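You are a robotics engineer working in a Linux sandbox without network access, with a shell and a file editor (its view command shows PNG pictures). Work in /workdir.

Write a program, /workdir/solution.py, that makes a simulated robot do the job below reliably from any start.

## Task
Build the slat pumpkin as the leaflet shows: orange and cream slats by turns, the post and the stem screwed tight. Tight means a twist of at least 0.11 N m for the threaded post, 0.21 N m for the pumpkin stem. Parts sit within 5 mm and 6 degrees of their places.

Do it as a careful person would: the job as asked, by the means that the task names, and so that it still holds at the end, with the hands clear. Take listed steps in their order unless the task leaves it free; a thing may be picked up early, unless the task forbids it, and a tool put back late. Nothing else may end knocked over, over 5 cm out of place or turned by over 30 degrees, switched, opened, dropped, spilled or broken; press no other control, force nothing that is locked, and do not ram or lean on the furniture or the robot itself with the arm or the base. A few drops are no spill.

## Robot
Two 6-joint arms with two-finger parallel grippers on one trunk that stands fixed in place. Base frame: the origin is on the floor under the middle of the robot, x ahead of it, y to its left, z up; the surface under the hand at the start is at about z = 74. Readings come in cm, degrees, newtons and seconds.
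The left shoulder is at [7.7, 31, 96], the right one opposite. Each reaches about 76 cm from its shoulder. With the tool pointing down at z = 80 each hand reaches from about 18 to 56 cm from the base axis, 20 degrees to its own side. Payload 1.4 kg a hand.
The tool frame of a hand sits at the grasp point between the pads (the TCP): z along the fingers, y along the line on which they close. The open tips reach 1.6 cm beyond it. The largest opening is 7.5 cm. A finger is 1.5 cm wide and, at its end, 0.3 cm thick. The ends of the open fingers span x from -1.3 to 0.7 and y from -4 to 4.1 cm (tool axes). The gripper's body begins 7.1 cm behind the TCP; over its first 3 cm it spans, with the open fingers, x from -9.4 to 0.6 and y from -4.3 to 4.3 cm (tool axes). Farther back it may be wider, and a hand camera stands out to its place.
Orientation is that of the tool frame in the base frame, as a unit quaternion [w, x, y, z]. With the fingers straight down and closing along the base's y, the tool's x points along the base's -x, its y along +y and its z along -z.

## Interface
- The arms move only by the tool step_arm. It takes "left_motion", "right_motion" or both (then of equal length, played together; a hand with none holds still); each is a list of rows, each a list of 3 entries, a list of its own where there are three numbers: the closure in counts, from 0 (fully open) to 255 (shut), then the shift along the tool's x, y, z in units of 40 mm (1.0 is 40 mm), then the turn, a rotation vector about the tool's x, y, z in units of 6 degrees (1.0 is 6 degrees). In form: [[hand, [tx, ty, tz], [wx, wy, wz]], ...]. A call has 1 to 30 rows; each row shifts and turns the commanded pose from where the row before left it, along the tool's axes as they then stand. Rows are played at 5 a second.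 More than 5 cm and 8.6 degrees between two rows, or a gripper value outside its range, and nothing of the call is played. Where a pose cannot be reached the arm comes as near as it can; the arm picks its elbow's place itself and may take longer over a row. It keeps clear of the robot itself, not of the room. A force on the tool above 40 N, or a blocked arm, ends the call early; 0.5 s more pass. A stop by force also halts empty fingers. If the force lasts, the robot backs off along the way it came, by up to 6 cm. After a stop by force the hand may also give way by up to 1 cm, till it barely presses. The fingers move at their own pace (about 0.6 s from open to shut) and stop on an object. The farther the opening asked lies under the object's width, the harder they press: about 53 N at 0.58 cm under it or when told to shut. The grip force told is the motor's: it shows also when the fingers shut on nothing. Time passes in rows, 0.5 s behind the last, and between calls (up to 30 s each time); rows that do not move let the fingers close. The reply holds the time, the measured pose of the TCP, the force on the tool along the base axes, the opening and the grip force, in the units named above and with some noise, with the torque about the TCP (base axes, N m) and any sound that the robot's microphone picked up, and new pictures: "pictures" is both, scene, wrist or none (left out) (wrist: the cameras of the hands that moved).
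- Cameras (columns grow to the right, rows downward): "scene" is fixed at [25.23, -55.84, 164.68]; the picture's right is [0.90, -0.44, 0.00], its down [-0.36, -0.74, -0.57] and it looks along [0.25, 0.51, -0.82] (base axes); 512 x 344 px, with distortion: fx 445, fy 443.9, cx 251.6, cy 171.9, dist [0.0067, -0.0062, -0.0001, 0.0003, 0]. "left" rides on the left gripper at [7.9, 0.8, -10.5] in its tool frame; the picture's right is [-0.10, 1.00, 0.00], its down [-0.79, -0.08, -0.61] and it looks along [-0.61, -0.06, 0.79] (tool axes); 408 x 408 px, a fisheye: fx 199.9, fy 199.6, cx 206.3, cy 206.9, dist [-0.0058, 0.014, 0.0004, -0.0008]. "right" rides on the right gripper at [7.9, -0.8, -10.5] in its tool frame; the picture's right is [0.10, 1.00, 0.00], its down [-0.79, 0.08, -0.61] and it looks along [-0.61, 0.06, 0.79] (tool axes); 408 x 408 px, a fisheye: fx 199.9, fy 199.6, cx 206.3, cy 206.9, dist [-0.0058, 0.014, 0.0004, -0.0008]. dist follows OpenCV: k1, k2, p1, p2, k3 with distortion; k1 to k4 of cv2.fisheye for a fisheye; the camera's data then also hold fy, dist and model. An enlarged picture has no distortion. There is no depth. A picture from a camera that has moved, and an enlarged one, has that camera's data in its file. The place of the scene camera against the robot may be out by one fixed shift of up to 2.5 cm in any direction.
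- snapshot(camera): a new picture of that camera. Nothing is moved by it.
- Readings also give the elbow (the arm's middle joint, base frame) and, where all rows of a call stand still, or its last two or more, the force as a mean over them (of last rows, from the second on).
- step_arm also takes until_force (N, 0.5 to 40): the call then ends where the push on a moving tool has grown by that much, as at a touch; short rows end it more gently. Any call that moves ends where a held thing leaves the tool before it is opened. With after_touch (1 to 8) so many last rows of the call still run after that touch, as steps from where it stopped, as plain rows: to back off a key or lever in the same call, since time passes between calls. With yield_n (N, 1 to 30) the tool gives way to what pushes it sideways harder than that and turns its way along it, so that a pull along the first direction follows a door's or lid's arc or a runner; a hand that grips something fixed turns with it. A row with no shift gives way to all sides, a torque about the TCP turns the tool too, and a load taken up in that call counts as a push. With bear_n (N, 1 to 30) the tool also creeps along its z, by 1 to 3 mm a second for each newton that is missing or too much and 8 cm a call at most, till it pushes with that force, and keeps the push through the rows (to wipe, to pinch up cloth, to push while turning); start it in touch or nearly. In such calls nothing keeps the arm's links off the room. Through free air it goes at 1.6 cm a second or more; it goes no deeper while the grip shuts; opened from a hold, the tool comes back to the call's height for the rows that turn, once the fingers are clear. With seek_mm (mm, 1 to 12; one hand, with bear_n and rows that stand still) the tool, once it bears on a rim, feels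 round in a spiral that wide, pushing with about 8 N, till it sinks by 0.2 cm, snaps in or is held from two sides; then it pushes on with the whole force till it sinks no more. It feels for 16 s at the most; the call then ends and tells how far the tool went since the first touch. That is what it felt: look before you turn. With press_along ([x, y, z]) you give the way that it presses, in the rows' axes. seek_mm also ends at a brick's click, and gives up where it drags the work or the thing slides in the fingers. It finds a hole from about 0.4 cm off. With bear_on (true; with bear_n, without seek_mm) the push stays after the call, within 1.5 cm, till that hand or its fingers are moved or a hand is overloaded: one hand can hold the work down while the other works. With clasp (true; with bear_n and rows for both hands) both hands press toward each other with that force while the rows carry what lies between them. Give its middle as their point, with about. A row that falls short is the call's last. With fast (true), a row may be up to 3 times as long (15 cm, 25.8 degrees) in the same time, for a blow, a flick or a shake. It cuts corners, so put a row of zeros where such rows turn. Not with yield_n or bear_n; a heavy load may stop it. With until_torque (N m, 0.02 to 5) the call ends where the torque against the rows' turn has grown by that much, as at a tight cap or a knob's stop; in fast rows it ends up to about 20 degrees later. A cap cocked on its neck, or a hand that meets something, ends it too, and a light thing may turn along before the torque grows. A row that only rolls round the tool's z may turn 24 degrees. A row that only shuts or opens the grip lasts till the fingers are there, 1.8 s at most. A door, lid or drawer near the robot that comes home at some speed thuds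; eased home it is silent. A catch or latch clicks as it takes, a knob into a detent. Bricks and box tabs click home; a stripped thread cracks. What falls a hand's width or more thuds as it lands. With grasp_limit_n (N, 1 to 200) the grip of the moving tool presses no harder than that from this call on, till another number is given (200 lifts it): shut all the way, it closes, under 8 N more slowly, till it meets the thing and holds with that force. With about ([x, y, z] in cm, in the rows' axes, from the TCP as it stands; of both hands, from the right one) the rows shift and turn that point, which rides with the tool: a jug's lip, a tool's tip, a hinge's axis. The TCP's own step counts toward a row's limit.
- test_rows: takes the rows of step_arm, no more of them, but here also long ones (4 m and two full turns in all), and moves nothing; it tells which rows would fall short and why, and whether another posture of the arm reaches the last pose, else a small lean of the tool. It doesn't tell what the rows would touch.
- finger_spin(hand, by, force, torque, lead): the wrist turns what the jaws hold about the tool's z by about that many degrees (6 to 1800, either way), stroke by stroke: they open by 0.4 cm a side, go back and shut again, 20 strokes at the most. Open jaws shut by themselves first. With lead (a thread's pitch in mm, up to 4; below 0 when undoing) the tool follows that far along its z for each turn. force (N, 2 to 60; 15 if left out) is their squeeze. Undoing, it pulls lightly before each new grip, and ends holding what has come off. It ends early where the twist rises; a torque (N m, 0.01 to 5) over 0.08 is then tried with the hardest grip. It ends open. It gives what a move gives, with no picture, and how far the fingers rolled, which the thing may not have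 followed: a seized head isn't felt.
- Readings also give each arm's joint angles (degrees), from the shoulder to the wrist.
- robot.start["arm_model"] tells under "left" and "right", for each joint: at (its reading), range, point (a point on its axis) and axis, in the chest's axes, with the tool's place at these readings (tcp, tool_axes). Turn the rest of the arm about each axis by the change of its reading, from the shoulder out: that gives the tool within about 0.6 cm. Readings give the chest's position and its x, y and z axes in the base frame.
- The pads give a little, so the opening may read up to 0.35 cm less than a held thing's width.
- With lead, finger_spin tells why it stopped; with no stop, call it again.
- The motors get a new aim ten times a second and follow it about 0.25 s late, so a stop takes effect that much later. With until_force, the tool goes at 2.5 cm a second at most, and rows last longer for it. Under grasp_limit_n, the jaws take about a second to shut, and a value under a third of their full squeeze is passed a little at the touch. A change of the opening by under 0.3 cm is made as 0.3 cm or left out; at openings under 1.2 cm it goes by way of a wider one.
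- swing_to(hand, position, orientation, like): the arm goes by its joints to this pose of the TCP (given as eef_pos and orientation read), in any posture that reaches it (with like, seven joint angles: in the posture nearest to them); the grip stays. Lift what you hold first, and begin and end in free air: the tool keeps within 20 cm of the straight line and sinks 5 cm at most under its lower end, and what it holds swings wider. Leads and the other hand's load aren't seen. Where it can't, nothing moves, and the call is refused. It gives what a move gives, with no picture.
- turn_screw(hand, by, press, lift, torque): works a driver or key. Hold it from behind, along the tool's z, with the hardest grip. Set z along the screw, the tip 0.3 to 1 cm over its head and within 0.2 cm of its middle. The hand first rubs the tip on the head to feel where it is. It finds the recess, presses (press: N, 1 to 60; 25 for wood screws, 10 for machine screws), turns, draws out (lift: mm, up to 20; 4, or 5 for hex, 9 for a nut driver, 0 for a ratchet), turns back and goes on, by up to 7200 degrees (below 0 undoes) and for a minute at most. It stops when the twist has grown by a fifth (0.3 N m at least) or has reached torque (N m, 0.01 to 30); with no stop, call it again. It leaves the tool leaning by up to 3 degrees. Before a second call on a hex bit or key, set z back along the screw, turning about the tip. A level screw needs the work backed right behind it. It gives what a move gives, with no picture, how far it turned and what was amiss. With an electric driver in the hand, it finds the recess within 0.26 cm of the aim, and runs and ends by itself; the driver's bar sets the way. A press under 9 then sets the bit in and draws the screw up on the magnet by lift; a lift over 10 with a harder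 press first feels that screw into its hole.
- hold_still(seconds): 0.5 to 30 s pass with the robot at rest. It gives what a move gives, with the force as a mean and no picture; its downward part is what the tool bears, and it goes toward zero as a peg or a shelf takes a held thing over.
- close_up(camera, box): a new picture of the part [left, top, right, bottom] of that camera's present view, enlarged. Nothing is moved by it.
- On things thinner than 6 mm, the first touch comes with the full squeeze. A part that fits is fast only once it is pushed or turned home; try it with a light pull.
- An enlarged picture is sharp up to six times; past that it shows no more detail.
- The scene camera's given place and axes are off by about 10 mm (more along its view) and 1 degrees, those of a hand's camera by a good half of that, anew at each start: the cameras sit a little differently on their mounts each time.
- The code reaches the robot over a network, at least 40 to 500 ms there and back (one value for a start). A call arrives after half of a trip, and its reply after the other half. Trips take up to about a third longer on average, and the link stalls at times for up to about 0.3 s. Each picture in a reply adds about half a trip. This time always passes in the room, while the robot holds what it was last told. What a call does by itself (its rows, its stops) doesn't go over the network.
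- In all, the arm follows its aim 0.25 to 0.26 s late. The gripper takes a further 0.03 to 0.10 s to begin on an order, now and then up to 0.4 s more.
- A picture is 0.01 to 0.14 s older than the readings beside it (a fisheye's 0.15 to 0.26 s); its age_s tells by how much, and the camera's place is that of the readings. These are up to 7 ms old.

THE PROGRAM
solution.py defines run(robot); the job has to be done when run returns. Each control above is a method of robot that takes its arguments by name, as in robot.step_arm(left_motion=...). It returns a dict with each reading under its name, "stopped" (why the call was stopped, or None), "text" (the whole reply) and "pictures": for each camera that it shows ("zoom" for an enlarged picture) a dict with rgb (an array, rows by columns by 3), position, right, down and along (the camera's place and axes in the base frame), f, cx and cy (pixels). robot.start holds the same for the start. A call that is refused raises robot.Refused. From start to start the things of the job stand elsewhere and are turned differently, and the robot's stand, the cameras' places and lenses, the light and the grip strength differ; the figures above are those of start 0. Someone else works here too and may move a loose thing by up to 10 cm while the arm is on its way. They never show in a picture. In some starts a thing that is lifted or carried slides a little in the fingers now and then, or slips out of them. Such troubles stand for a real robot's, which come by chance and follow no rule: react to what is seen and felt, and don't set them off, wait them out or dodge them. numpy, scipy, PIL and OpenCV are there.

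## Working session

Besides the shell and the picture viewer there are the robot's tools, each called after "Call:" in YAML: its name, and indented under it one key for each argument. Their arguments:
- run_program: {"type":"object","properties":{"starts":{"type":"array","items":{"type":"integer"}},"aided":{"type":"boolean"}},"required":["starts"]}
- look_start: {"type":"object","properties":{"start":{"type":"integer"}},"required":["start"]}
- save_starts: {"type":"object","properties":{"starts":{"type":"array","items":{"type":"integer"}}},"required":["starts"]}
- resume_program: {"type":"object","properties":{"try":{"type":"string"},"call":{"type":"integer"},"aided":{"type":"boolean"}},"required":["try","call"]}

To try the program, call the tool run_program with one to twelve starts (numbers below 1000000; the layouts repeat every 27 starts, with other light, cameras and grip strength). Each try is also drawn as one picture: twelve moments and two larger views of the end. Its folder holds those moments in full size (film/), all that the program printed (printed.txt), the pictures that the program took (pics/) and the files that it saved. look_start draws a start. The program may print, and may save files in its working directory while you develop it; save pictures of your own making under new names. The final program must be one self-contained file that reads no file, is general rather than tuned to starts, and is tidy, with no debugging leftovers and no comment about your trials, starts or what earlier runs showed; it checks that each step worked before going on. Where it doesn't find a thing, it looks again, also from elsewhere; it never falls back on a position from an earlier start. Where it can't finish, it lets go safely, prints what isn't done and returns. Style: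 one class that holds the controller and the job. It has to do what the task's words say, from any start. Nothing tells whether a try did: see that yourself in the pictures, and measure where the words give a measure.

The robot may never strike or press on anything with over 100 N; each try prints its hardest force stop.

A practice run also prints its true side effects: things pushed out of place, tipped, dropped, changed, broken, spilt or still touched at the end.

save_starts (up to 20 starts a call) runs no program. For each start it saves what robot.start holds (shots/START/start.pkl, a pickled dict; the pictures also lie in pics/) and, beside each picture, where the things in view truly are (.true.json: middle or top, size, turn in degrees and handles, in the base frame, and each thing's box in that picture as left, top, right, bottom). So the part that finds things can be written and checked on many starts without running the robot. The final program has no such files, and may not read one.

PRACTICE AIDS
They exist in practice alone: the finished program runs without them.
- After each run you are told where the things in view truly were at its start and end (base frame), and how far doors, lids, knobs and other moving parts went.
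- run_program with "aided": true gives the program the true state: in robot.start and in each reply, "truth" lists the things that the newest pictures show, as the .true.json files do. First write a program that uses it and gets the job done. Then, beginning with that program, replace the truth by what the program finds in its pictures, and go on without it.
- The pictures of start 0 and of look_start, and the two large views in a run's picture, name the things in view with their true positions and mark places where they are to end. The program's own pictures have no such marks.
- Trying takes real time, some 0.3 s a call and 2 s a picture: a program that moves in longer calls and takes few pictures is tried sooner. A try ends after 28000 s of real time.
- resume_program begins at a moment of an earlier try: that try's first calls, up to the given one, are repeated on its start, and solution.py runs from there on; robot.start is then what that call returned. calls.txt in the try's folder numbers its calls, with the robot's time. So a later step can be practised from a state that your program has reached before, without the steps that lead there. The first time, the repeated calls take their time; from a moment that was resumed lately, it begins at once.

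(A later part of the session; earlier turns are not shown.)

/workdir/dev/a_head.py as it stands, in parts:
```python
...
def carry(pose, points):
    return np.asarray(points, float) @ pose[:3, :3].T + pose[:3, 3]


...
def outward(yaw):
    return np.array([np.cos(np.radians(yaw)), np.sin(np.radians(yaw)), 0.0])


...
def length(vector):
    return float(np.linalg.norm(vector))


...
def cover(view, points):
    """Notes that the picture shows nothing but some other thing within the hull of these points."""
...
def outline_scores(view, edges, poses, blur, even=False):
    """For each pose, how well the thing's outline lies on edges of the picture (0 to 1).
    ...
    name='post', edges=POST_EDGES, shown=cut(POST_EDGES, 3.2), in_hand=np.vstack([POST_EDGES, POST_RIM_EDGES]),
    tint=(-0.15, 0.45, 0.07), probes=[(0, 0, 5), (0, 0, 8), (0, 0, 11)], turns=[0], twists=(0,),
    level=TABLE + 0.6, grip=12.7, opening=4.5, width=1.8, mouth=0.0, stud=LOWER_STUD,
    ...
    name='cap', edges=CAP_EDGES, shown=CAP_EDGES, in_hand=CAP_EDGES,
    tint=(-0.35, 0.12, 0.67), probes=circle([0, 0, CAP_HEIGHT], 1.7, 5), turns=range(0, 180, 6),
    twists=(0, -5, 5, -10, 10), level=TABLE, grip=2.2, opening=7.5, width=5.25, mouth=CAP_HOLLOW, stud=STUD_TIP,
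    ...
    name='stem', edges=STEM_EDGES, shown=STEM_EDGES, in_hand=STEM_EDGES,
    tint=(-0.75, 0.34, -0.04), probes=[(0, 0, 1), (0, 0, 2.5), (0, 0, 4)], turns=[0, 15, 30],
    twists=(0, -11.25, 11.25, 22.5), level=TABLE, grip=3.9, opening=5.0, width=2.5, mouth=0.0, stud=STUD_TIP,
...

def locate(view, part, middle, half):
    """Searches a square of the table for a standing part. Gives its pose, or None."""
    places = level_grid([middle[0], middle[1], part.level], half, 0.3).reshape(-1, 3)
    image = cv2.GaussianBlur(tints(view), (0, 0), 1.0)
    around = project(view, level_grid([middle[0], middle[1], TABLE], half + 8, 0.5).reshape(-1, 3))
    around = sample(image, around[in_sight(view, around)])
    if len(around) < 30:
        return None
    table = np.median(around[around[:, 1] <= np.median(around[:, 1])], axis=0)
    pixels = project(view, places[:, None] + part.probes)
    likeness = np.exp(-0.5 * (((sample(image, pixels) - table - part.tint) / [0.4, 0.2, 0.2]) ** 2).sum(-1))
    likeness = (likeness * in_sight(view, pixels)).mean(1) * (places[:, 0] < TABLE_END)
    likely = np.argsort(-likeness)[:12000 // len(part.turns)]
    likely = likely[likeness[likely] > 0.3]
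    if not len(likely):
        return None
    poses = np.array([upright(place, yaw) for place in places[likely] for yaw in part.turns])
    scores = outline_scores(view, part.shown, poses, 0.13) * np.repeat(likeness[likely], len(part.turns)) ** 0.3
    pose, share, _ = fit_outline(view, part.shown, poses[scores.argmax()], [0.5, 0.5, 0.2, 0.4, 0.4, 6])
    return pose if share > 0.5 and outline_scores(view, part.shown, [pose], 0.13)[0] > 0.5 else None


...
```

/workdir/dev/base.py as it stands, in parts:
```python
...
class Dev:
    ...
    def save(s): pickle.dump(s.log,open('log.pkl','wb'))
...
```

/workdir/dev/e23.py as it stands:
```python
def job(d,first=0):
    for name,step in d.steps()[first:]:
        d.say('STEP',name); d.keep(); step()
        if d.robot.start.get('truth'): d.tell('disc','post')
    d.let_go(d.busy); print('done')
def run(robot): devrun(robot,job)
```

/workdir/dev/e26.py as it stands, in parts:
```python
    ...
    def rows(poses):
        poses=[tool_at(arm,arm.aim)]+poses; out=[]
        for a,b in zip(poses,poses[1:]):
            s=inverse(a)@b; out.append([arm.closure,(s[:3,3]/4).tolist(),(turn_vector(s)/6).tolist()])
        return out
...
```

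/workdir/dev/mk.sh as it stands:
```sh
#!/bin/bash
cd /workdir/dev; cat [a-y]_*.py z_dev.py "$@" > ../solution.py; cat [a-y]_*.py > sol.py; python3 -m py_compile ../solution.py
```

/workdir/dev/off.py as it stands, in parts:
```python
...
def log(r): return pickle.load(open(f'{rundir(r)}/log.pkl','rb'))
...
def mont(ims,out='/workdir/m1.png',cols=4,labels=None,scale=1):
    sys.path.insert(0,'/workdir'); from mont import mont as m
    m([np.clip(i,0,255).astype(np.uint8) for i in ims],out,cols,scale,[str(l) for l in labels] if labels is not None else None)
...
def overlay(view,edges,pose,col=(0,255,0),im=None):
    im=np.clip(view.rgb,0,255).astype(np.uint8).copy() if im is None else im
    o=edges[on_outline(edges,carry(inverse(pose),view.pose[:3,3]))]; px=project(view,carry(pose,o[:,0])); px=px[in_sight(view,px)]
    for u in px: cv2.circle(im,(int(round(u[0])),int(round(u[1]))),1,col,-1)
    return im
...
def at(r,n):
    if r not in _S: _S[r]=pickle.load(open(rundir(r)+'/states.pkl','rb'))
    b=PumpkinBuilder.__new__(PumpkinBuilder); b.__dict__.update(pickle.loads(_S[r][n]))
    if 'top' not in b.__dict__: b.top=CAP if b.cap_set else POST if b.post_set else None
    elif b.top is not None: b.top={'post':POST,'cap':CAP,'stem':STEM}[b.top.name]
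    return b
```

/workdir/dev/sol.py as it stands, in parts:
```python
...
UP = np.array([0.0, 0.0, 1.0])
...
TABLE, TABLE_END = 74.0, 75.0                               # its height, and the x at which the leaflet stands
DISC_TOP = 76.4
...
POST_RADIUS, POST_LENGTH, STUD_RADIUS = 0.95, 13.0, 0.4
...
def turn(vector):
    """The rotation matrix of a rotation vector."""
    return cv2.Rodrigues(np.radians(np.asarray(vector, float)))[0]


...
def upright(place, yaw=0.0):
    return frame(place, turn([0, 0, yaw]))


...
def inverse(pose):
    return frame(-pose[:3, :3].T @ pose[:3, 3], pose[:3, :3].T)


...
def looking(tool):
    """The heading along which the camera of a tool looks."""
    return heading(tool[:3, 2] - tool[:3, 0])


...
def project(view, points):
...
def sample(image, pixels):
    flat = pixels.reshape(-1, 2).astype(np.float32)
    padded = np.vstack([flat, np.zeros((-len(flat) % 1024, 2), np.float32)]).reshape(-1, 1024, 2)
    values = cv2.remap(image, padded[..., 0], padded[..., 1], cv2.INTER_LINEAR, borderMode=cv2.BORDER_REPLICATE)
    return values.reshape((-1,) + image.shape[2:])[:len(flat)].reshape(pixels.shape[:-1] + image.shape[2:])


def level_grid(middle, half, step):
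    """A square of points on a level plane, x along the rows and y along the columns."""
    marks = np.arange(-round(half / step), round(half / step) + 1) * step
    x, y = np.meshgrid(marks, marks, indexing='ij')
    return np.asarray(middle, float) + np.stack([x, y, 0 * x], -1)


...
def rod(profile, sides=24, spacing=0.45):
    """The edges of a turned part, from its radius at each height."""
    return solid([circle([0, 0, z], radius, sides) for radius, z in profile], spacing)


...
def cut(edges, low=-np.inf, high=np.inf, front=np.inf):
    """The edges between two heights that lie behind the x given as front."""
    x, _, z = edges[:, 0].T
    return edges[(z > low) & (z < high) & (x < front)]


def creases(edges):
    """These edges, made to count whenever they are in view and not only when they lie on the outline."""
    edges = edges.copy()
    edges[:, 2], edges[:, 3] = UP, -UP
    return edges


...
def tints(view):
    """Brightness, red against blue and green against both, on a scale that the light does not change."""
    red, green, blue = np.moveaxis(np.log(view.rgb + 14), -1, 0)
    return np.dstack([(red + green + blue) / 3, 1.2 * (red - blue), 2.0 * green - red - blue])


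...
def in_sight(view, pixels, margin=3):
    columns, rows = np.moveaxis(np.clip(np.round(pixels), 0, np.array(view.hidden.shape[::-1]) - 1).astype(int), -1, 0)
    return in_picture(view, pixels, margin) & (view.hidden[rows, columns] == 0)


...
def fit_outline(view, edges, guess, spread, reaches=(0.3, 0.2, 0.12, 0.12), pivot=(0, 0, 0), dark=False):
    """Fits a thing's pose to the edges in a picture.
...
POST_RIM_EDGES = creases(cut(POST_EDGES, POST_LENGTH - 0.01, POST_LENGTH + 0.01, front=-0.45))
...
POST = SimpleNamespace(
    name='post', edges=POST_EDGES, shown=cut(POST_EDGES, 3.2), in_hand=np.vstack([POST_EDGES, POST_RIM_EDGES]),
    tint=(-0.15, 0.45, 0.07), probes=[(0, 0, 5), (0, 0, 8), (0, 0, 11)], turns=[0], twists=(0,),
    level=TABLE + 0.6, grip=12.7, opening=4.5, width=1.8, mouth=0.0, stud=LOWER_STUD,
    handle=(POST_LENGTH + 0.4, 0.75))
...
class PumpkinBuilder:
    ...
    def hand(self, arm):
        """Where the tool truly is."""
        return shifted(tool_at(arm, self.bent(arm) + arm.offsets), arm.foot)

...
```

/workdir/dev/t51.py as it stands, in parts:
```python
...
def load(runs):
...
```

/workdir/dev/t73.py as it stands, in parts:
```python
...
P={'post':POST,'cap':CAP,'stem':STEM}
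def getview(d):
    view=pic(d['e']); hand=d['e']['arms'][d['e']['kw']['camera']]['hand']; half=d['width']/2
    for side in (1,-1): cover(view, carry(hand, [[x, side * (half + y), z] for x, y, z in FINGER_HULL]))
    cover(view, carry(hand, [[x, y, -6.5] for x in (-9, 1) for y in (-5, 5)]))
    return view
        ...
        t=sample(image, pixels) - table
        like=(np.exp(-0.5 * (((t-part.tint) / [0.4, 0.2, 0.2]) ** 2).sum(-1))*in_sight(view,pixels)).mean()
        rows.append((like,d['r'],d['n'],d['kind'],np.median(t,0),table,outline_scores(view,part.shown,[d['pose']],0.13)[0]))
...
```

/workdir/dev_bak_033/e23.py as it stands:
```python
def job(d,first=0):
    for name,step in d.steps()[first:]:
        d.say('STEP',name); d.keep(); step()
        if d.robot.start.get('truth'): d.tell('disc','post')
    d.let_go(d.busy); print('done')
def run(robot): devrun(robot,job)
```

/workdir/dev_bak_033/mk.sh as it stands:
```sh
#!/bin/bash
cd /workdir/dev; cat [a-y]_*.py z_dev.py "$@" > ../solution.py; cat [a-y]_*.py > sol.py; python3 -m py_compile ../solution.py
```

```bash
cd /workdir/dev && python3 - <<'E'
s=open('a_head.py').read()
s=s.replace("tint=(-0.15, 0.45, 0.07)","tint=(-0.1, 0.66, 0.13)").replace("tint=(-0.35, 0.12, 0.67)","tint=(-0.4, 0.14, 0.68)").replace("tint=(-0.75, 0.34, -0.04)","tint=(-0.72, 0.29, -0.04)")
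s=s.replace("/ [0.4, 0.2, 0.2]) ** 2)","/ [0.5, 0.22, 0.22]) ** 2)").replace("likely = likely[likeness[likely] > 0.3]","likely = likely[likeness[likely] > 0.2]")
open('a_head.py','w').write(s)
E
./mk.sh e23.py; cat > t74.py <<'E'
from t73 import *
import inspect, sol, sys
from multiprocessing import Pool
src=inspect.getsource(locate).replace("return pose if share > 0.5 and outline_scores(view, part.shown, [pose], 0.13)[0] > 0.5 else None","return pose,share,outline_scores(view, part.shown, [pose], 0.13)[0]").replace('def locate','def loc2')
exec(src,sol.__dict__)
def job(d):
    rng=np.random.default_rng(d['n']); view=getview(d); out=[]
    half=2 if d['kind']=='near' else 14
    mid=d['pose'][:3,3]+np.r_[rng.uniform(-1,1,2)*(1.2 if half==2 else 6),0]
    r=sol.loc2(view,P[d['part']],mid,half)
    out.append(('true',d['part'],d['kind'],d['r'],d['n'],None if r is None else (length(r[0][:2,3]-d['pose'][:2,3]),r[1],r[2])))
    if half==14:
        # the part itself hidden
        cover(view,np.vstack([carry(d['pose'],P[d['part']].edges[:,0])+1.0*outward(a) for a in range(0,360,60)]))
        r=sol.loc2(view,P[d['part']],mid,half)
        out.append(('false',d['part'],d['kind'],d['r'],d['n'],None if r is None else (r[0][:2,3],r[1],r[2])))
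    return out
with Pool(2) as p: res=sum(p.map(job,data),[])
for name in P:
    T=[r for r in res if r[0]=='true' and r[1]==name]
    print(name,'none',[r[2:5] for r in T if r[5] is None]); T=[r for r in T if r[5]]
    print(' far off',[(r[2:5],np.array(r[5])) for r in T if r[5][0]>0.6])
    print(' weakest',*['\n   %s %s'%(r[2:5],np.array(r[5])) for r in sorted(T,key=lambda r:min(r[5][1:]))[:6]])
    F=[r for r in res if r[0]=='false' and r[1]==name and r[5]]
    print(' false',len(F),*['\n   %s %s %.2f %.2f'%(r[2:5],*r[5]) for r in sorted(F,key=lambda r:-min(r[5][1:]))[:8]])
E
time python3 t74.py
```

```text
post none []
 far off [(('near', '037_start37', 124), array([1.43, 0.3 , 0.54])), (('near', '037_start40', 90), array([0.7 , 0.71, 0.6 ])), (('near', '037_start42', 87), array([1.22, 0.52, 0.56])), (('near', '037_start42', 90), array([0.62, 0.61, 0.6 ]))]
 weakest 
   ('near', '037_start37', 124) [1.43 0.3  0.54] 
   ('far', '035_start3', 72) [0.55 0.73 0.38] 
   ('near', '028_start21', 75) [0.17 0.58 0.44] 
   ('near', '031_start16', 90) [0.14 0.63 0.49] 
   ('far', '028_start21', 71) [0.1  0.68 0.5 ] 
   ('far', '037_start40', 86) [0.28 0.69 0.51]
 false 46 
   ('far', '029_start21', 68) [52.98 27.41] 0.60 0.57 
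   ('far', '030_start8', 92) [73.94  6.33] 0.55 0.62 
   ('far', '037_start37', 111) [52.63 21.46] 0.52 0.52 
   ('far', '037_start37', 127) [52.28 21.48] 0.52 0.51 
   ('far', '037_start37', 76) [52.82 21.43] 0.63 0.47 
   ('far', '037_start37', 97) [52.87 21.44] 0.57 0.46 
   ('far', '035_start9', 69) [55.43 23.12] 0.66 0.46 
   ('far', '037_start37', 90) [52.38 21.5 ] 0.48 0.45
cap none []
 far off []
 weakest 
   ('near', '031_start1', 596) [0.   0.65 0.69] 
   ('far', '037_start47', 661) [0.17 0.75 0.65] 
   ('far', '030_start5', 593) [0.03 0.7  0.65] 
   ('far', '033_start6', 689) [0.16 0.69 0.66] 
   ('far', '031_start19', 630) [0.29 0.66 0.71] 
   ('near', '037_start47', 665) [0.   0.68 0.67]
 false 1 
   ('far', '033_start6', 689) [ 74.91 -20.45] 0.34 0.14
stem none []
 far off [(('near', '031_start19', 663), array([0.62, 0.5 , 0.8 ])), (('near', '037_start38', 663), array([2.59, 0.5 , 0.21]))]
 weakest 
   ('near', '037_start38', 663) [2.59 0.5  0.21] 
   ('near', '031_start19', 663) [0.62 0.5  0.8 ] 
   ('near', '037_start38', 670) [0.   0.61 0.72] 
   ('near', '037_start47', 696) [0.41 0.63 0.93] 
   ('near', '037_start27', 686) [0.   0.71 0.99] 
   ('near', '036_start9', 672) [0.   0.72 0.84]
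 false 23 
   ('far', '037_start38', 666) [74.52 21.74] 0.44 0.40 
   ('far', '035_start4', 726) [63.22 19.14] 0.45 0.39 
   ('far', '037_start47', 692) [48.12 21.83] 0.37 0.39 
   ('far', '033_start17', 736) [50.55 19.  ] 0.55 0.36 
   ('far', '037_start42', 697) [61.01 17.2 ] 0.50 0.34 
   ('far', '037_start40', 734) [60.98 17.22] 0.38 0.34 
   ('far', '037_start41', 672) [74.88  5.5 ] 0.49 0.33 
   ('far', '031_start1', 621) [75.02 -1.8 ] 0.42 0.33
real	1m11.069s
user	1m56.660s
sys	0m6.654s
```

```bash
cd /workdir/dev && cat > t75.py <<'E'
from t73 import *
import inspect, sol, sys
src=inspect.getsource(locate).replace("return pose if share > 0.5 and outline_scores(view, part.shown, [pose], 0.13)[0] > 0.5 else None","return pose,share,outline_scores(view, part.shown, [pose], 0.13)[0]").replace('def locate','def loc2')
exec(src,sol.__dict__)
want=[('037_start37',124),('037_start40',90),('037_start42',87),('037_start42',90),('035_start3',72),('028_start21',75),('031_start16',90),('028_start21',71)]
ims=[];lab=[]
for w in want:
    d=[d for d in data if (d['r'],d['n'])==w][0]
    rng=np.random.default_rng(d['n']); view=getview(d)
    half=2 if d['kind']=='near' else 14
    mid=d['pose'][:3,3]+np.r_[rng.uniform(-1,1,2)*(1.2 if half==2 else 6),0]
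    r=sol.loc2(view,P[d['part']],mid,half)
    im=overlay(view,POST.shown,d['pose'],(255,0,0)); overlay(view,POST.shown,r[0],(0,255,0),im); ims.append(im); lab.append(str(w)); print(w,d['pose'][:3,3],r[0][:3,3],r[1:])
mont(ims,cols=4,labels=lab)
E
python3 t75.py
```

```text
('037_start37', 124) [62.29 20.53 74.42] [63.68 20.23 74.83] (0.3037974683544304, np.float64(0.5427637299595711))
('037_start40', 90) [62.3  15.73 74.38] [62.97 15.54 74.93] (0.7111111111111111, np.float64(0.596885155583646))
('037_start42', 87) [62.28 15.77 74.37] [63.44 15.4  74.78] (0.5222222222222223, np.float64(0.5554701248500622))
('037_start42', 90) [62.48 15.66 74.18] [63.05 15.42 74.65] (0.6111111111111112, np.float64(0.5975277904363924))
('035_start3', 72) [62.76 15.2  74.41] [63.31 15.21 74.62] (0.7252747252747253, np.float64(0.37874883499738154))
('028_start21', 75) [62.47 25.73 74.1 ] [62.64 25.7  74.91] (0.5824175824175825, np.float64(0.4437632926377493))
('031_start16', 90) [62.33 25.52 74.24] [62.47 25.51 74.74] (0.6263736263736264, np.float64(0.4897558719308417))
('028_start21', 71) [62.52 25.56 74.5 ] [62.46 25.49 74.62] (0.6777777777777778, np.float64(0.5006248334460283))
```

View /workdir/m1.png

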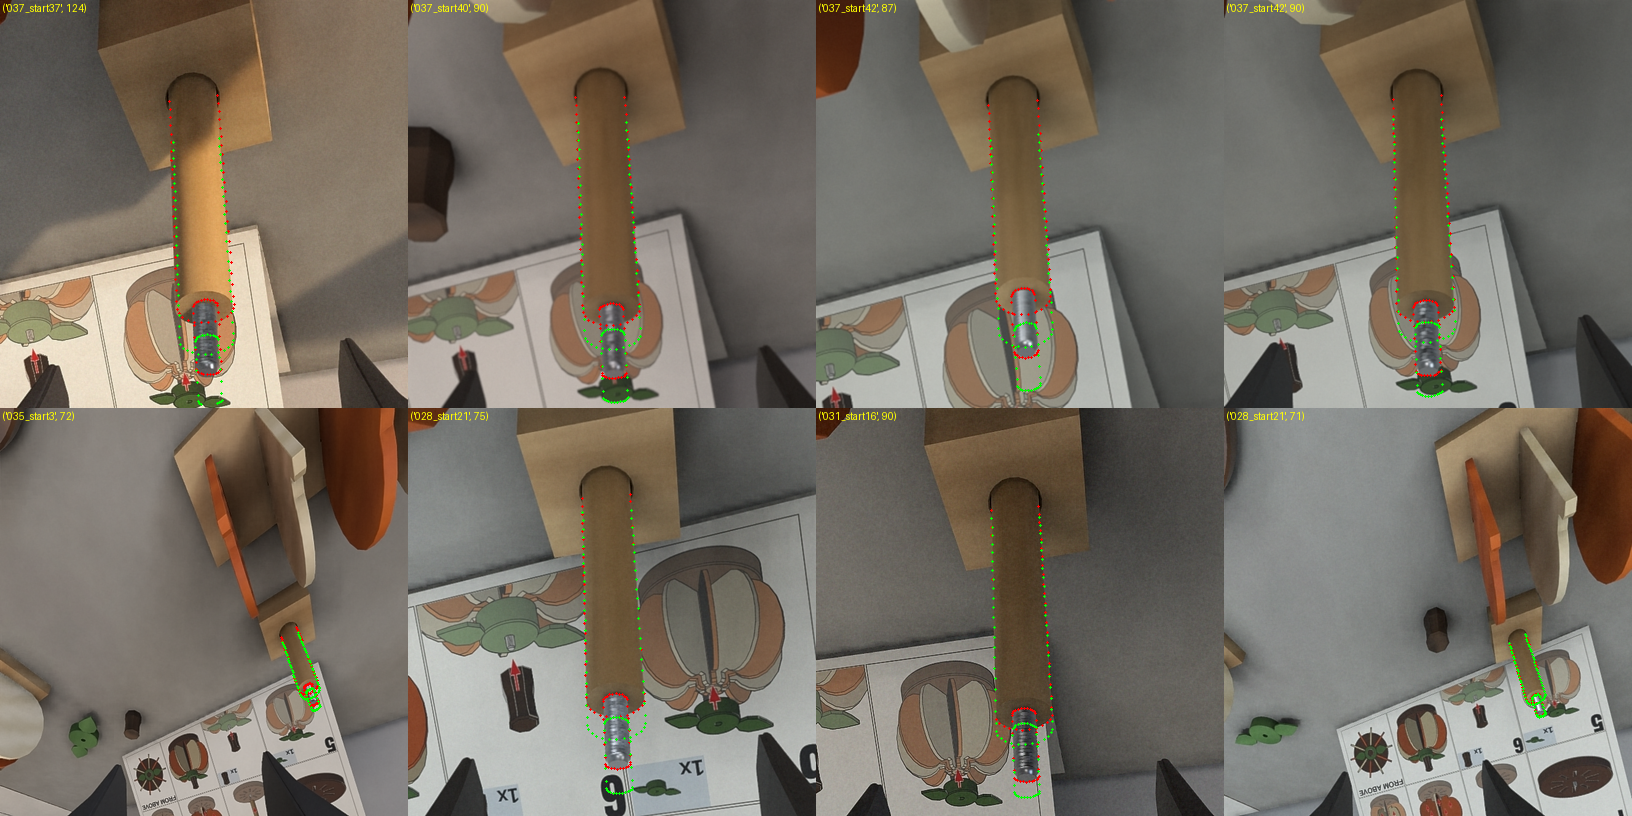

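```bash
cd /workdir/dev && cat > t76.py <<'E'
from t73 import *
import sol, sys
from multiprocessing import Pool
HOLE=creases(cut(rod([(POST_RADIUS+0.05,3.0),(POST_RADIUS+0.05,3.4)]),3.39,front=-0.45))
HOLEZ=float(sys.argv[2]) if len(sys.argv)>2 else 3.4
HOLE[:,0,2]=HOLEZ
mode=sys.argv[1]
if 'r' in mode: POST.shown=np.vstack([POST.shown,POST_RIM_EDGES])
if 'h' in mode: POST.shown=np.vstack([POST.shown,HOLE])
def loc3(view, part, middle, half):
    places = level_grid([middle[0], middle[1], part.level], half, 0.3 if half>5 else 0.2).reshape(-1, 3)
    image = cv2.GaussianBlur(tints(view), (0, 0), 1.0)
    around = project(view, level_grid([middle[0], middle[1], TABLE], half + 8, 0.5).reshape(-1, 3))
    around = sample(image, around[in_sight(view, around)])
    if len(around) < 30:
        return None
    table = np.median(around[around[:, 1] <= np.median(around[:, 1])], axis=0)
    pixels = project(view, places[:, None] + part.probes)
    likeness = np.exp(-0.5 * (((sample(image, pixels) - table - part.tint) / [0.5, 0.22, 0.22]) ** 2).sum(-1))
    likeness = (likeness * in_sight(view, pixels)).mean(1) * (places[:, 0] < TABLE_END)
    likely = np.argsort(-likeness)[:12000 // len(part.turns)]
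    likely = likely[likeness[likely] > 0.2]
    if not len(likely):
        return None
    poses = np.array([upright(place, yaw) for place in places[likely] for yaw in part.turns])
    weights=np.repeat(likeness[likely], len(part.turns)) ** 0.3
    scores = outline_scores(view, part.shown, poses, 0.13, even='e' in mode) * weights
    best=np.argsort(-scores)[:8]
    fits=[fit_outline(view, part.shown, poses[i], [0.5, 0.5, 0.2, 0.4, 0.4, 6])[:2] for i in best]
    s=outline_scores(view, part.shown, [f[0] for f in fits], 0.1, even='e' in mode)
    k=(s*weights[best]).argmax()
    return (*fits[k],s[k])
def job(d):
    out=[]
    for seed in range(2):
        rng=np.random.default_rng(d['n']+1000*seed); view=getview(d)
        half=2 if d['kind']=='near' else 14
        mid=d['pose'][:3,3]+np.r_[rng.uniform(-1,1,2)*(1.2 if half==2 else 6),0]
        r=loc3(view,P[d['part']],mid,half)
        out.append(('true',d['part'],d['kind'],d['r'],d['n'],None if r is None else (length(r[0][:2,3]-d['pose'][:2,3]),r[1],r[2])))
    if half==14:
        cover(view,np.vstack([carry(d['pose'],P[d['part']].edges[:,0])+1.0*outward(a) for a in range(0,360,60)]))
        r=loc3(view,P[d['part']],mid,half)
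        out.append(('false',d['part'],d['kind'],d['r'],d['n'],None if r is None else (r[0][:2,3],r[1],r[2])))
    return out
names=['post'] if 'p' in mode else list(P)
with Pool(2) as p: res=sum(p.map(job,[d for d in data if d['part'] in names and not (d['r']=='037_start37' and d['n']>100)]),[])
for name in names:
    T=[r for r in res if r[0]=='true' and r[1]==name]
    print(mode,name,'none',[r[2:5] for r in T if r[5] is None]); T=[r for r in T if r[5]]
    print(' far off',[(r[2:5],np.array(r[5])) for r in T if r[5][0]>0.5])
    print(' weakest',*['\n   %s %s'%(r[2:5],np.array(r[5])) for r in sorted(T,key=lambda r:min(r[5][1:]))[:5]])
    F=[r for r in res if r[0]=='false' and r[1]==name and r[5]]
    print(' false',len(F),*['\n   %s %s %.2f %.2f'%(r[2:5],*r[5]) for r in sorted(F,key=lambda r:-min(r[5][1:]))[:4]])
E
time python3 t76.py pe; python3 t76.py perh 3.4
```

```text
pe post none []
 far off [(('near', '035_start26', 73), array([0.5 , 0.7 , 0.68])), (('near', '035_start26', 73), array([0.51, 0.68, 0.68]))]
 weakest 
   ('far', '029_start13', 84) [0.3  0.68 0.44] 
   ('far', '029_start13', 84) [0.22 0.71 0.44] 
   ('far', '037_start40', 86) [0.35 0.67 0.44] 
   ('far', '037_start40', 86) [0.37 0.71 0.45] 
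   ('far', '037_start42', 86) [0.25 0.76 0.46]
 false 42 
   ('far', '033_start3', 88) [71.08 -3.71] 0.56 0.52 
   ('far', '029_start13', 84) [71.47 -2.08] 0.53 0.48 
   ('far', '028_start0', 77) [70.55  6.59] 0.47 0.53 
   ('far', '033_start6', 87) [66.86 -1.81] 0.41 0.41
perh post none []
 far off [(('near', '028_start0', 71), array([0.78, 0.69, 0.69])), (('near', '028_start0', 71), array([0.79, 0.7 , 0.69])), (('far', '028_start0', 70), array([0.58, 0.73, 0.54])), (('far', '028_start0', 70), array([0.6 , 0.71, 0.54])), (('near', '028_start0', 74), array([0.5 , 0.72, 0.75])), (('near', '028_start0', 74), array([0.52, 0.73, 0.75])), (('near', '028_start0', 78), array([0.83, 0.71, 0.68])), (('near', '028_start0', 78), array([0.8 , 0.71, 0.69])), (('far', '028_start0', 77), array([0.62, 0.72, 0.54])), (('far', '028_start0', 77), array([0.56, 0.73, 0.54])), (('near', '028_start0', 81), array([0.56, 0.75, 0.76])), (('near', '028_start0', 81), array([0.51, 0.67, 0.77])), (('near', '028_start1', 70), array([0.6 , 0.72, 0.68])), (('near', '028_start1', 70), array([0.74, 0.68, 0.67])), (('far', '028_start1', 69), array([0.59, 0.73, 0.51])), (('far', '028_start1', 69), array([0.57, 0.74, 0.51])), (('near', '028_start1', 73), array([0.62, 0.65, 0.65])), (('near', '028_start1', 73), array([0.64, 0.64, 0.65])), (('near', '028_start13', 72), array([0.69, 0.66, 0.75])), (('near', '028_start13', 72), array([0.72, 0.69, 0.75])), (('far', '028_start13', 71), array([0.6 , 0.8 , 0.63])), (('far', '028_start13', 71), array([0.58, 0.81, 0.63])), (('near', '028_start13', 75), array([0.73, 0.67, 0.68])), (('near', '028_start13', 75), array([0.68, 0.59, 0.69])), (('near', '028_start13', 83), array([0.6 , 0.63, 0.76])), (('near', '028_start13', 83), array([0.62, 0.63, 0.76])), (('far', '028_start13',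 82), array([0.55, 0.81, 0.64])), (('far', '028_start13', 82), array([0.6 , 0.79, 0.64])), (('near', '028_start13', 86), array([0.55, 0.64, 0.71])), (('near', '028_start13', 86), array([0.56, 0.66, 0.71])), (('near', '028_start21', 72), array([0.63, 0.75, 0.74])), (('near', '028_start21', 72), array([0.58, 0.77, 0.74])), (('far', '028_start21', 71), array([0.52, 0.75, 0.58])), (('near', '028_start21', 75), array([0.59, 0.65, 0.65])), (('near', '028_start21', 75), array([0.61, 0.61, 0.62])), (('near', '029_start0', 70), array([0.79, 0.64, 0.69])), (('near', '029_start0', 70), array([0.8 , 0.62, 0.69])), (('far', '029_start0', 69), array([0.58, 0.72, 0.53])), (('far', '029_start0', 69), array([0.6 , 0.74, 0.52])), (('near', '029_start0', 73), array([0.51, 0.72, 0.76])), (('near', '029_start1', 69), array([0.73, 0.73, 0.67])), (('near', '029_start1', 69), array([0.71, 0.73, 0.68])), (('far', '029_start1', 68), array([0.58, 0.71, 0.49])), (('far', '029_start1', 68), array([0.57, 0.72, 0.5 ])), (('near', '029_start1', 72), array([0.82, 0.72, 0.64])), (('near', '029_start1', 72), array([0.71, 0.63, 0.64])), (('near', '029_start13', 85), array([0.71, 0.69, 0.66])), (('near', '029_start13', 85), array([0.71, 0.68, 0.66])), (('far', '029_start13', 84), array([0.54, 0.77, 0.53])), (('near', '029_start21', 72), array([0.68, 0.7 , 0.64])), (('near', '029_start21', 72), array([0.67, 0.71, 0.64])), (('near', '030_start2', 71), array([0.74, 0.67, 0.7 ])), (('near', '030_start2', 71), array([0.81, 0.69, 0.7 ])), (('far', '030_start2', 70), array([0.56, 0.71, 0.52])), (('far', '030_start2', 70), array([0.53, 0.71, 0.52])), (('near', '030_start5', 71), array([0.61, 0.66, 0.69])), (('near', '030_start5', 71), array([0.74, 0.66, 0.68])), (('far', '030_start5', 70), array([0.52, 0.73, 0.56])),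 (('far', '030_start5', 70), array([0.61, 0.7 , 0.56])), (('near', '030_start8', 93), array([0.57, 0.73, 0.72])), (('near', '030_start8', 93), array([0.57, 0.73, 0.72])), (('near', '031_start1', 70), array([0.73, 0.69, 0.68])), (('near', '031_start1', 70), array([0.72, 0.69, 0.68])), (('far', '031_start1', 69), array([0.56, 0.72, 0.49])), (('far', '031_start1', 69), array([0.57, 0.73, 0.49])), (('near', '031_start1', 73), array([0.71, 0.69, 0.65])), (('near', '031_start1', 73), array([0.7 , 0.68, 0.64])), (('near', '031_start12', 70), array([0.76, 0.76, 0.7 ])), (('near', '031_start12', 70), array([0.76, 0.75, 0.7 ])), (('far', '031_start12', 69), array([0.58, 0.74, 0.49])), (('far', '031_start12', 69), array([0.62, 0.74, 0.49])), (('near', '031_start12', 73), array([0.74, 0.74, 0.63])), (('near', '031_start12', 73), array([0.74, 0.72, 0.63])), (('near', '031_start16', 87), array([0.66, 0.8 , 0.73])), (('near', '031_start16', 87), array([0.64, 0.81, 0.73])), (('near', '031_start16', 90), array([0.55, 0.75, 0.7 ])), (('near', '031_start16', 90), array([0.52, 0.74, 0.7 ])), (('near', '031_start19', 69), array([0.83, 0.65, 0.69])), (('near', '031_start19', 69), array([0.78, 0.61, 0.7 ])), (('far', '031_start19', 68), array([0.54, 0.78, 0.54])), (('far', '031_start19', 68), array([0.53, 0.8 , 0.54])), (('near', '031_start3', 71), array([0.76, 0.7 , 0.68])), (('near', '031_start3', 71), array([0.8 , 0.66, 0.66])), (('far', '031_start3', 70), array([0.58, 0.67, 0.54])), (('far', '031_start3', 70), array([0.56, 0.67, 0.54])), (('near', '031_start6', 70), array([0.75, 0.81, 0.66])), (('near', '031_start6', 70), array([0.74, 0.8 , 0.66])), (('near', '031_start6', 73), array([0.58, 0.73, 0.67])), (('near', '031_start6', 73), array([0.57, 0.76, 0.68])), (('near', '033_start12', 70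), array([0.59, 0.76, 0.69])), (('near', '033_start12', 70), array([0.6 , 0.75, 0.69])), (('near', '033_start16', 69), array([0.72, 0.76, 0.75])), (('near', '033_start16', 69), array([0.72, 0.75, 0.75])), (('far', '033_start16', 68), array([0.59, 0.82, 0.59])), (('far', '033_start16', 68), array([0.58, 0.82, 0.59])), (('near', '033_start16', 72), array([0.57, 0.68, 0.71])), (('near', '033_start16', 72), array([0.57, 0.69, 0.71])), (('near', '033_start17', 91), array([0.67, 0.64, 0.68])), (('near', '033_start17', 91), array([0.78, 0.73, 0.67])), (('far', '033_start17', 90), array([0.63, 0.79, 0.5 ])), (('far', '033_start17', 90), array([0.55, 0.78, 0.49])), (('near', '033_start17', 94), array([0.54, 0.75, 0.63])), (('near', '033_start17', 94), array([0.55, 0.77, 0.63])), (('near', '033_start26', 70), array([0.76, 0.68, 0.72])), (('near', '033_start26', 70), array([0.76, 0.68, 0.72])), (('far', '033_start26', 69), array([0.51, 0.75, 0.58])), (('far', '033_start26', 69), array([0.57, 0.75, 0.57])), (('near', '033_start3', 89), array([0.62, 0.66, 0.69])), (('far', '033_start3', 88), array([0.54, 0.78, 0.56])), (('near', '033_start3', 92), array([0.58, 0.69, 0.67])), (('near', '033_start3', 92), array([0.58, 0.69, 0.68])), (('near', '033_start6', 88), array([0.66, 0.72, 0.68])), (('near', '033_start6', 88), array([0.68, 0.73, 0.68])), (('near', '033_start6', 91), array([0.62, 0.7 , 0.66])), (('near', '033_start6', 91), array([0.59, 0.74, 0.67])), (('near', '035_start16', 69), array([0.58, 0.79, 0.75])), (('near', '035_start16', 69), array([0.58, 0.8 , 0.75])), (('near', '035_start16', 72), array([0.56, 0.7 , 0.7 ])), (('near', '035_start16', 72), array([0.56, 0.74, 0.7 ])), (('near', '035_start26', 70), array([0.67, 0.68, 0.73])), (('near', '035_start26', 70), array([0.73, 0.68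, 0.72])), (('far', '035_start3', 72), array([0.54, 0.79, 0.58])), (('far', '035_start3', 72), array([0.52, 0.78, 0.56])), (('near', '035_start4', 102), array([0.65, 0.78, 0.73])), (('near', '035_start4', 102), array([0.79, 0.76, 0.73])), (('far', '035_start4', 101), array([0.51, 0.75, 0.57])), (('far', '035_start4', 101), array([0.53, 0.75, 0.57])), (('near', '035_start4', 105), array([0.54, 0.67, 0.68])), (('near', '035_start4', 105), array([0.55, 0.72, 0.68])), (('near', '035_start7', 107), array([0.68, 0.69, 0.72])), (('near', '035_start7', 107), array([0.64, 0.66, 0.72])), (('near', '035_start7', 110), array([0.56, 0.67, 0.67])), (('near', '035_start7', 110), array([0.58, 0.69, 0.66])), (('near', '035_start9', 70), array([0.53, 0.64, 0.7 ])), (('near', '035_start9', 70), array([0.53, 0.63, 0.7 ])), (('near', '037_start27', 70), array([0.58, 0.62, 0.71])), (('near', '037_start27', 70), array([0.58, 0.61, 0.71])), (('far', '037_start27', 69), array([0.53, 0.73, 0.51])), (('far', '037_start27', 69), array([0.51, 0.74, 0.51])), (('near', '037_start27', 73), array([0.52, 0.71, 0.7 ])), (('near', '037_start38', 71), array([0.64, 0.65, 0.7 ])), (('near', '037_start38', 71), array([0.64, 0.65, 0.7 ])), (('near', '037_start40', 87), array([0.65, 0.72, 0.71])), (('near', '037_start40', 87), array([0.71, 0.77, 0.7 ])), (('far', '037_start40', 86), array([0.59, 0.72, 0.5 ])), (('far', '037_start40', 86), array([0.6 , 0.72, 0.5 ])), (('near', '037_start41', 69), array([0.74, 0.69, 0.71])), (('near', '037_start41', 69), array([0.74, 0.68, 0.71])), (('far', '037_start41', 68), array([0.67, 0.73, 0.57])), (('far', '037_start41', 68), array([0.66, 0.74, 0.57])), (('near', '037_start41', 72), array([0.51, 0.74, 0.71])), (('near', '037_start41', 72), array([0.51, 0.74, 0.71])), (('near',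 '037_start42', 87), array([0.54, 0.71, 0.66])), (('near', '037_start42', 87), array([0.54, 0.67, 0.66])), (('near', '037_start47', 89), array([0.59, 0.74, 0.74])), (('near', '037_start47', 89), array([0.58, 0.73, 0.74]))]
 weakest 
   ('far', '033_start12', 69) [0.44 0.71 0.48] 
   ('far', '033_start12', 69) [0.42 0.69 0.48] 
   ('far', '031_start12', 69) [0.58 0.74 0.49] 
   ('far', '031_start12', 69) [0.62 0.74 0.49] 
   ('far', '033_start17', 90) [0.55 0.78 0.49]
 false 42 
   ('far', '033_start17', 90) [71.07  7.59] 0.45 0.44 
   ('far', '033_start3', 88) [71.37 -3.86] 0.43 0.42 
   ('far', '029_start13', 84) [71.78 -2.32] 0.53 0.39 
   ('far', '033_start6', 87) [67.2  -2.26] 0.44 0.38
real	0m26.296s
user	0m45.716s
sys	0m3.528s
```

```bash
cd /workdir/dev && sed -i "s/if r\[5\]\[0\]>0.5\])/if r[5][0]>0.55][:6])/" t76.py && python3 t76.py er | cut -c1-600
```

```text
er post none []
 far off []
 weakest 
   ('far', '033_start12', 69) [0.17 0.72 0.43] 
   ('far', '033_start12', 69) [0.2  0.73 0.43] 
   ('far', '037_start42', 86) [0.2  0.71 0.44] 
   ('far', '037_start42', 86) [0.29 0.72 0.44] 
   ('far', '037_start40', 86) [0.36 0.68 0.44]
 false 42 
   ('far', '033_start3', 88) [71.11 -3.74] 0.52 0.47 
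   ('far', '029_start13', 84) [71.83 -2.35] 0.47 0.50 
   ('far', '028_start0', 77) [70.6   6.49] 0.43 0.44 
   ('far', '033_start17', 90) [71.02  7.61] 0.45 0.41
er cap none []
 far off []
 weakest 
   ('far', '037_start47', 661) [0.13 0.75 0.61] 
   ('far', '037_start47', 661) [0.15 0.74 0.61] 
   ('near', '037_start27', 655) [0.01 0.64 0.68] 
   ('far', '033_start17', 695) [0.1  0.79 0.64] 
   ('far', '033_start17', 695) [0.1  0.77 0.64]
 false 1 
   ('far', '033_start6', 689) [ 75.44 -19.35] 0.33 0.22
er stem none []
 far off [(('near', '037_start38', 663), array([2.58, 0.4 , 0.25])), (('near', '037_start38', 663), array([2.2 , 0.47, 0.11]))]
 weakest 
   ('near', '037_start38', 663) [2.2  0.47 0.11] 
   ('near', '037_start38', 663) [2.58 0.4  0.25] 
   ('near', '037_start38', 670) [0.09 0.65 0.7 ] 
   ('near', '037_start38', 670) [0.08 0.67 0.7 ] 
   ('far', '037_start38', 666) [0.1  0.86 0.69]
 false 23 
   ('far', '033_start6', 738) [74.15 -7.45] 0.45 0.51 
   ('far', '035_start4', 719) [74.2   8.99] 0.56 0.41 
   ('far', '031_start1', 621) [74.87 -4.41] 0.62 0.41 
   ('far', '030_start5', 622) [74.08 13.4 ] 0.52 0.40
```

```bash
cd /workdir/dev && cat > t77.py <<'E'
from off import *
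import os
for d in sorted(glob.glob('/workdir/runs/0[23]*_start*')):
    r=os.path.basename(d)
    if not os.path.exists(d+'/log.pkl') or r<'028': continue
    L=log(r)
    def disc(e):
        t=[x for x in e['reply'].get('truth') or [] if 'disc' in x['name']]
        return np.array(t[0]['centre'][:2]) if t else None
    for i,e in enumerate(L[:70]):
        if e['control']!='step_arm' or i==0 or e['disc'] is None: continue
        n='left' if 'left_motion' in e['kw'] else 'right'; rows=e['kw'][n+'_motion']
        if rows[0][0]==255 and len(rows)==1 and e['arms'][n]['hand'][2,3]<80:
            H=L[i+1]['arms'][n]['hand']; yaw=looking(H); p=np.degrees(np.arccos(-H[2,2]))
            s=carry(inverse(H),e['disc'][:3,3]+0.8*UP); a,b=disc(L[i-1]),disc(L[i+1])
            R=turn([0,0,-yaw])[:2,:2]
            # stud in the tool frame by the final calibration
            fin=at(r,max(k for k in pickle.load(open(d+'/states.pkl','rb')) if k<130)); arm=getattr(fin,n); arm.motors=L[i+1]['arms'][n]['motors']; arm.way=L[i+1]['arms'][n]['way']
            s2=carry(inverse(fin.hand(arm)),[*fin.disc_stays[max(k for k in range(len(fin.disc_stays)) if length(fin.disc_stays[k][:2]-e['disc'][:2,3])<2)][:2],DISC_TOP+0.8])
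            print(r,e['n'],n,'p%.0f'%p,'stud',s,'final',s2,'shift',None if a is None or b is None else R@(b-a),'w',L[i+1]['reply'][n+'_width'],L[i+2]['reply'][n+'_width'])
E
python3 t77.py
```

```text
bash:  9009 Killed                     python3 t77.py
```

```bash
cd /workdir/dev && sed -i 's/^    L=log(r)$/    L=log(r)[:80]; _S.clear()/; s/^from off import \*/from off import *\nfrom off import _S/' t77.py && sed -i "s/max(k for k in pickle.load(open(d+'\/states.pkl','rb')) if k<130)/78/" t77.py && python3 -u t77.py 2>&1 | cut -c1-200
```

```text
028_start0 23 left p18 stud [0.85 0.28 0.87] final [0.55 0.22 0.93] shift [0.05 0.13] w 0.66 0.66
028_start1 21 right p30 stud [0.73 0.26 0.9 ] final [0.63 0.25 0.85] shift [ 0.07 -0.27] w 0.68 0.66
028_start13 21 right p16 stud [0.68 0.17 0.92] final [0.55 0.04 0.81] shift [-0.01 -0.22] w 0.67 0.67
028_start21 22 left p16 stud [0.8  0.07 0.98] final [0.72 0.27 0.79] shift [0. 0.] w 0.61 0.58
029_start0 23 left p18 stud [0.71 0.3  0.76] final [0.41 0.23 0.81] shift [0.01 0.22] w 0.67 0.66
029_start1 21 right p30 stud [0.71 0.27 1.  ] final [0.6  0.28 0.92] shift [ 0.02 -0.36] w 0.68 0.68
029_start13 21 right p16 stud [0.74 0.25 0.88] final [0.65 0.22 0.79] shift [0. 0.] w 0.0 3.2
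029_start13 38 left p28 stud [0.68 0.1  0.96] final [0.52 0.52 0.83] shift [-0.03 -0.14] w 0.67 0.67
029_start21 22 left p16 stud [0.63 0.16 0.81] final [0.57 0.33 0.64] shift [ 0.05 -0.09] w 0.66 0.66
030_start2 23 left p16 stud [0.81 0.12 0.94] final [0.62 0.37 0.7 ] shift [-0.01 -0.22] w 0.64 0.66
030_start5 23 left p20 stud [ 0.79 -0.01  0.96] final [0.42 0.22 0.94] shift [ 0.04 -0.09] w 0.65 0.68
030_start8 25 left p16 stud [0.76 0.12 0.91] final [0.28 0.12 1.03] shift [0. 0.] w 0.0 3.18
030_start8 45 left p16 stud [0.51 0.24 0.87] final [0.12 0.25 1.03] shift [-0.04 -0.14] w 0.66 0.66
031_start1 21 right p30 stud [0.49 0.11 1.  ] final [0.36 0.08 0.93] shift [ 0.04 -0.14] w 0.66 0.68
031_start12 22 left p16 stud [0.74 0.3  0.93] final [0.58 0.3  0.81] shift [0. 0.] w 0.65 0.65
031_start16 21 left p18 stud [1.07 0.27 1.19] final [1.02 0.18 0.94] shift [-0.21 -0.24] w 0.0 3.2
031_start16 39 left p16 stud [0.97 0.05 0.88] final [0.69 0.21 0.68] shift [0.09 0.05] w 0.61 0.58
031_start19 21 left p16 stud [0.55 0.27 0.92] final [0.45 0.41 0.8 ] shift [ 0.05 -0.09] w 0.65 0.65
031_start3 22 right p16 stud [0.78 0.23 0.75] final [0.78 0.13 0.8 ] shift [ 0.06 -0.28] w 0.65 0.65
031_start6 22 left p16 stud [ 0.85 -0.    0.87] final [0.71 0.17 0.76] shift [0. 0.] w 0.64 0.64
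033_start12 22 left p16 stud [0.64 0.25 0.89] final [0.55 0.19 0.75] shift [0.04 0.14] w 0.65 0.68
033_start16 21 left p18 stud [0.81 0.07 0.96] final [0.57 0.23 0.71] shift [-0.05  0.09] w 0.66 0.66
033_start17 22 left p22 stud [ 0.89 -0.11  0.76] final [ 0.58 -0.29  0.91] shift [ 0.05 -0.09] w 0.0 3.2
033_start17 40 left p32 stud [0.64 0.14 0.87] final [0.42 0.16 1.  ] shift [-0.04  0.09] w 0.66 0.66
033_start26 21 right p23 stud [0.9  0.08 0.98] final [0.83 0.01 0.91] shift [ 0.01 -0.14] w 0.66 0.65
033_start3 22 right p16 stud [0.95 0.14 0.74] final [ 1.68 -0.11  0.61] shift [-0.65 -0.3 ] w 0.0 3.19
033_start3 38 right p16 stud [ 0.56 -0.02  0.83] final [ 0.6  -0.11  0.9 ] shift [ 0.03 -0.14] w 0.65 0.65
033_start6 22 left p17 stud [1.18 0.08 0.8 ] final [1.36 0.22 0.58] shift [-0.3  -0.11] w 0.0 3.19
033_start6 40 left p16 stud [0.6  0.1  0.92] final [0.49 0.28 0.8 ] shift [0. 0.] w 0.67 0.67
035_start16 21 left p18 stud [ 0.81 -0.01  0.92] final [0.64 0.14 0.7 ] shift [-0.05  0.09] w 0.65 0.66
035_start26 21 right p22 stud [0.87 0.38 1.08] final [0.8  0.33 1.03] shift [ 0.02 -0.28] w 0.66 0.66
035_start3 22 right p16 stud [0.62 0.   0.76] final [ 0.63 -0.14  0.8 ] shift [ 0.03 -0.14] w 0.65 0.65
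035_start4 21 right p17 stud [1.16 0.21 0.85] final [2.22 0.14 0.45] shift [-0.29 -0.41] w 0.0 3.2
035_start4 37 right p16 stud [ 1.09 -0.22  0.98] final [ 1.87 -0.17  0.7 ] shift [-0.86  0.02] w 0.0 3.2
035_start4 53 right p16 stud [0.67 0.12 0.93] final [0.68 0.1  0.91] shift [ 0.04 -0.28] w 0.68 0.65
035_start7 21 left p16 stud [0.98 0.09 0.97] final [ 1.17 -0.01  0.82] shift [-0.2  -0.25] w 0.0 3.21
035_start7 39 left p16 stud [ 0.91 -0.13  0.9 ] final [ 0.99 -0.05  0.83] shift [-0.14  0.03] w 0.0 3.21
035_start7 57 left p16 stud [0.6  0.03 0.87] final [0.57 0.05 0.85] shift [0. 0.] w 0.66 0.66
035_start9 21 right p15 stud [0.53 0.07 0.95] final [ 0.4  -0.07  0.75] shift [ 0.03 -0.14] w 0.68 0.65
Traceback (most recent call last):
  File "/workdir/dev/t77.py", line 19, in <module>
    fin=at(r,78); arm=getattr(fin,n); arm.motors=L[i+1]['arms'][n]['motors']; arm.way=L[i+1]['arms'][n]['way']
  File "/workdir/dev/off.py", line 43, in at
    b=PumpkinBuilder.__new__(PumpkinBuilder); b.__dict__.update(pickle.loads(_S[r][n]))
                                                                             ~~~~~^^^
KeyError: 78
```

```bash
cd /workdir && ls runs/037_start27/film | head -20; ls *.png | head -40; python3 - <<'E'
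from PIL import Image
im=Image.open('/workdir/start0/pics/000_scene.png'); print(im.size)
E
```

```text
00_0s.png
01_49s.png
02_100s.png
03_158s.png
04_249s.png
05_399s.png
06_520s.png
07_675s.png
08_792s.png
09_976s.png
10_1175s.png
11_1379s.png
m1.png
m2.png
m_031_start16.png
m_031_start3.png
(512, 344)
```

```bash
cd /workdir && python3 - <<'E'
from PIL import Image
import glob
fs=sorted(glob.glob('/workdir/runs/037_start27/film/*.png'))
ims=[Image.open(f).convert('RGB') for f in fs[:6]]
w,h=ims[0].size; print(w,h)
M=Image.new('RGB',(3*w,2*h))
for i,im in enumerate(ims): M.paste(im,((i%3)*w,(i//3)*h))
M.save('m1.png')
E
```

```text
640 400
```

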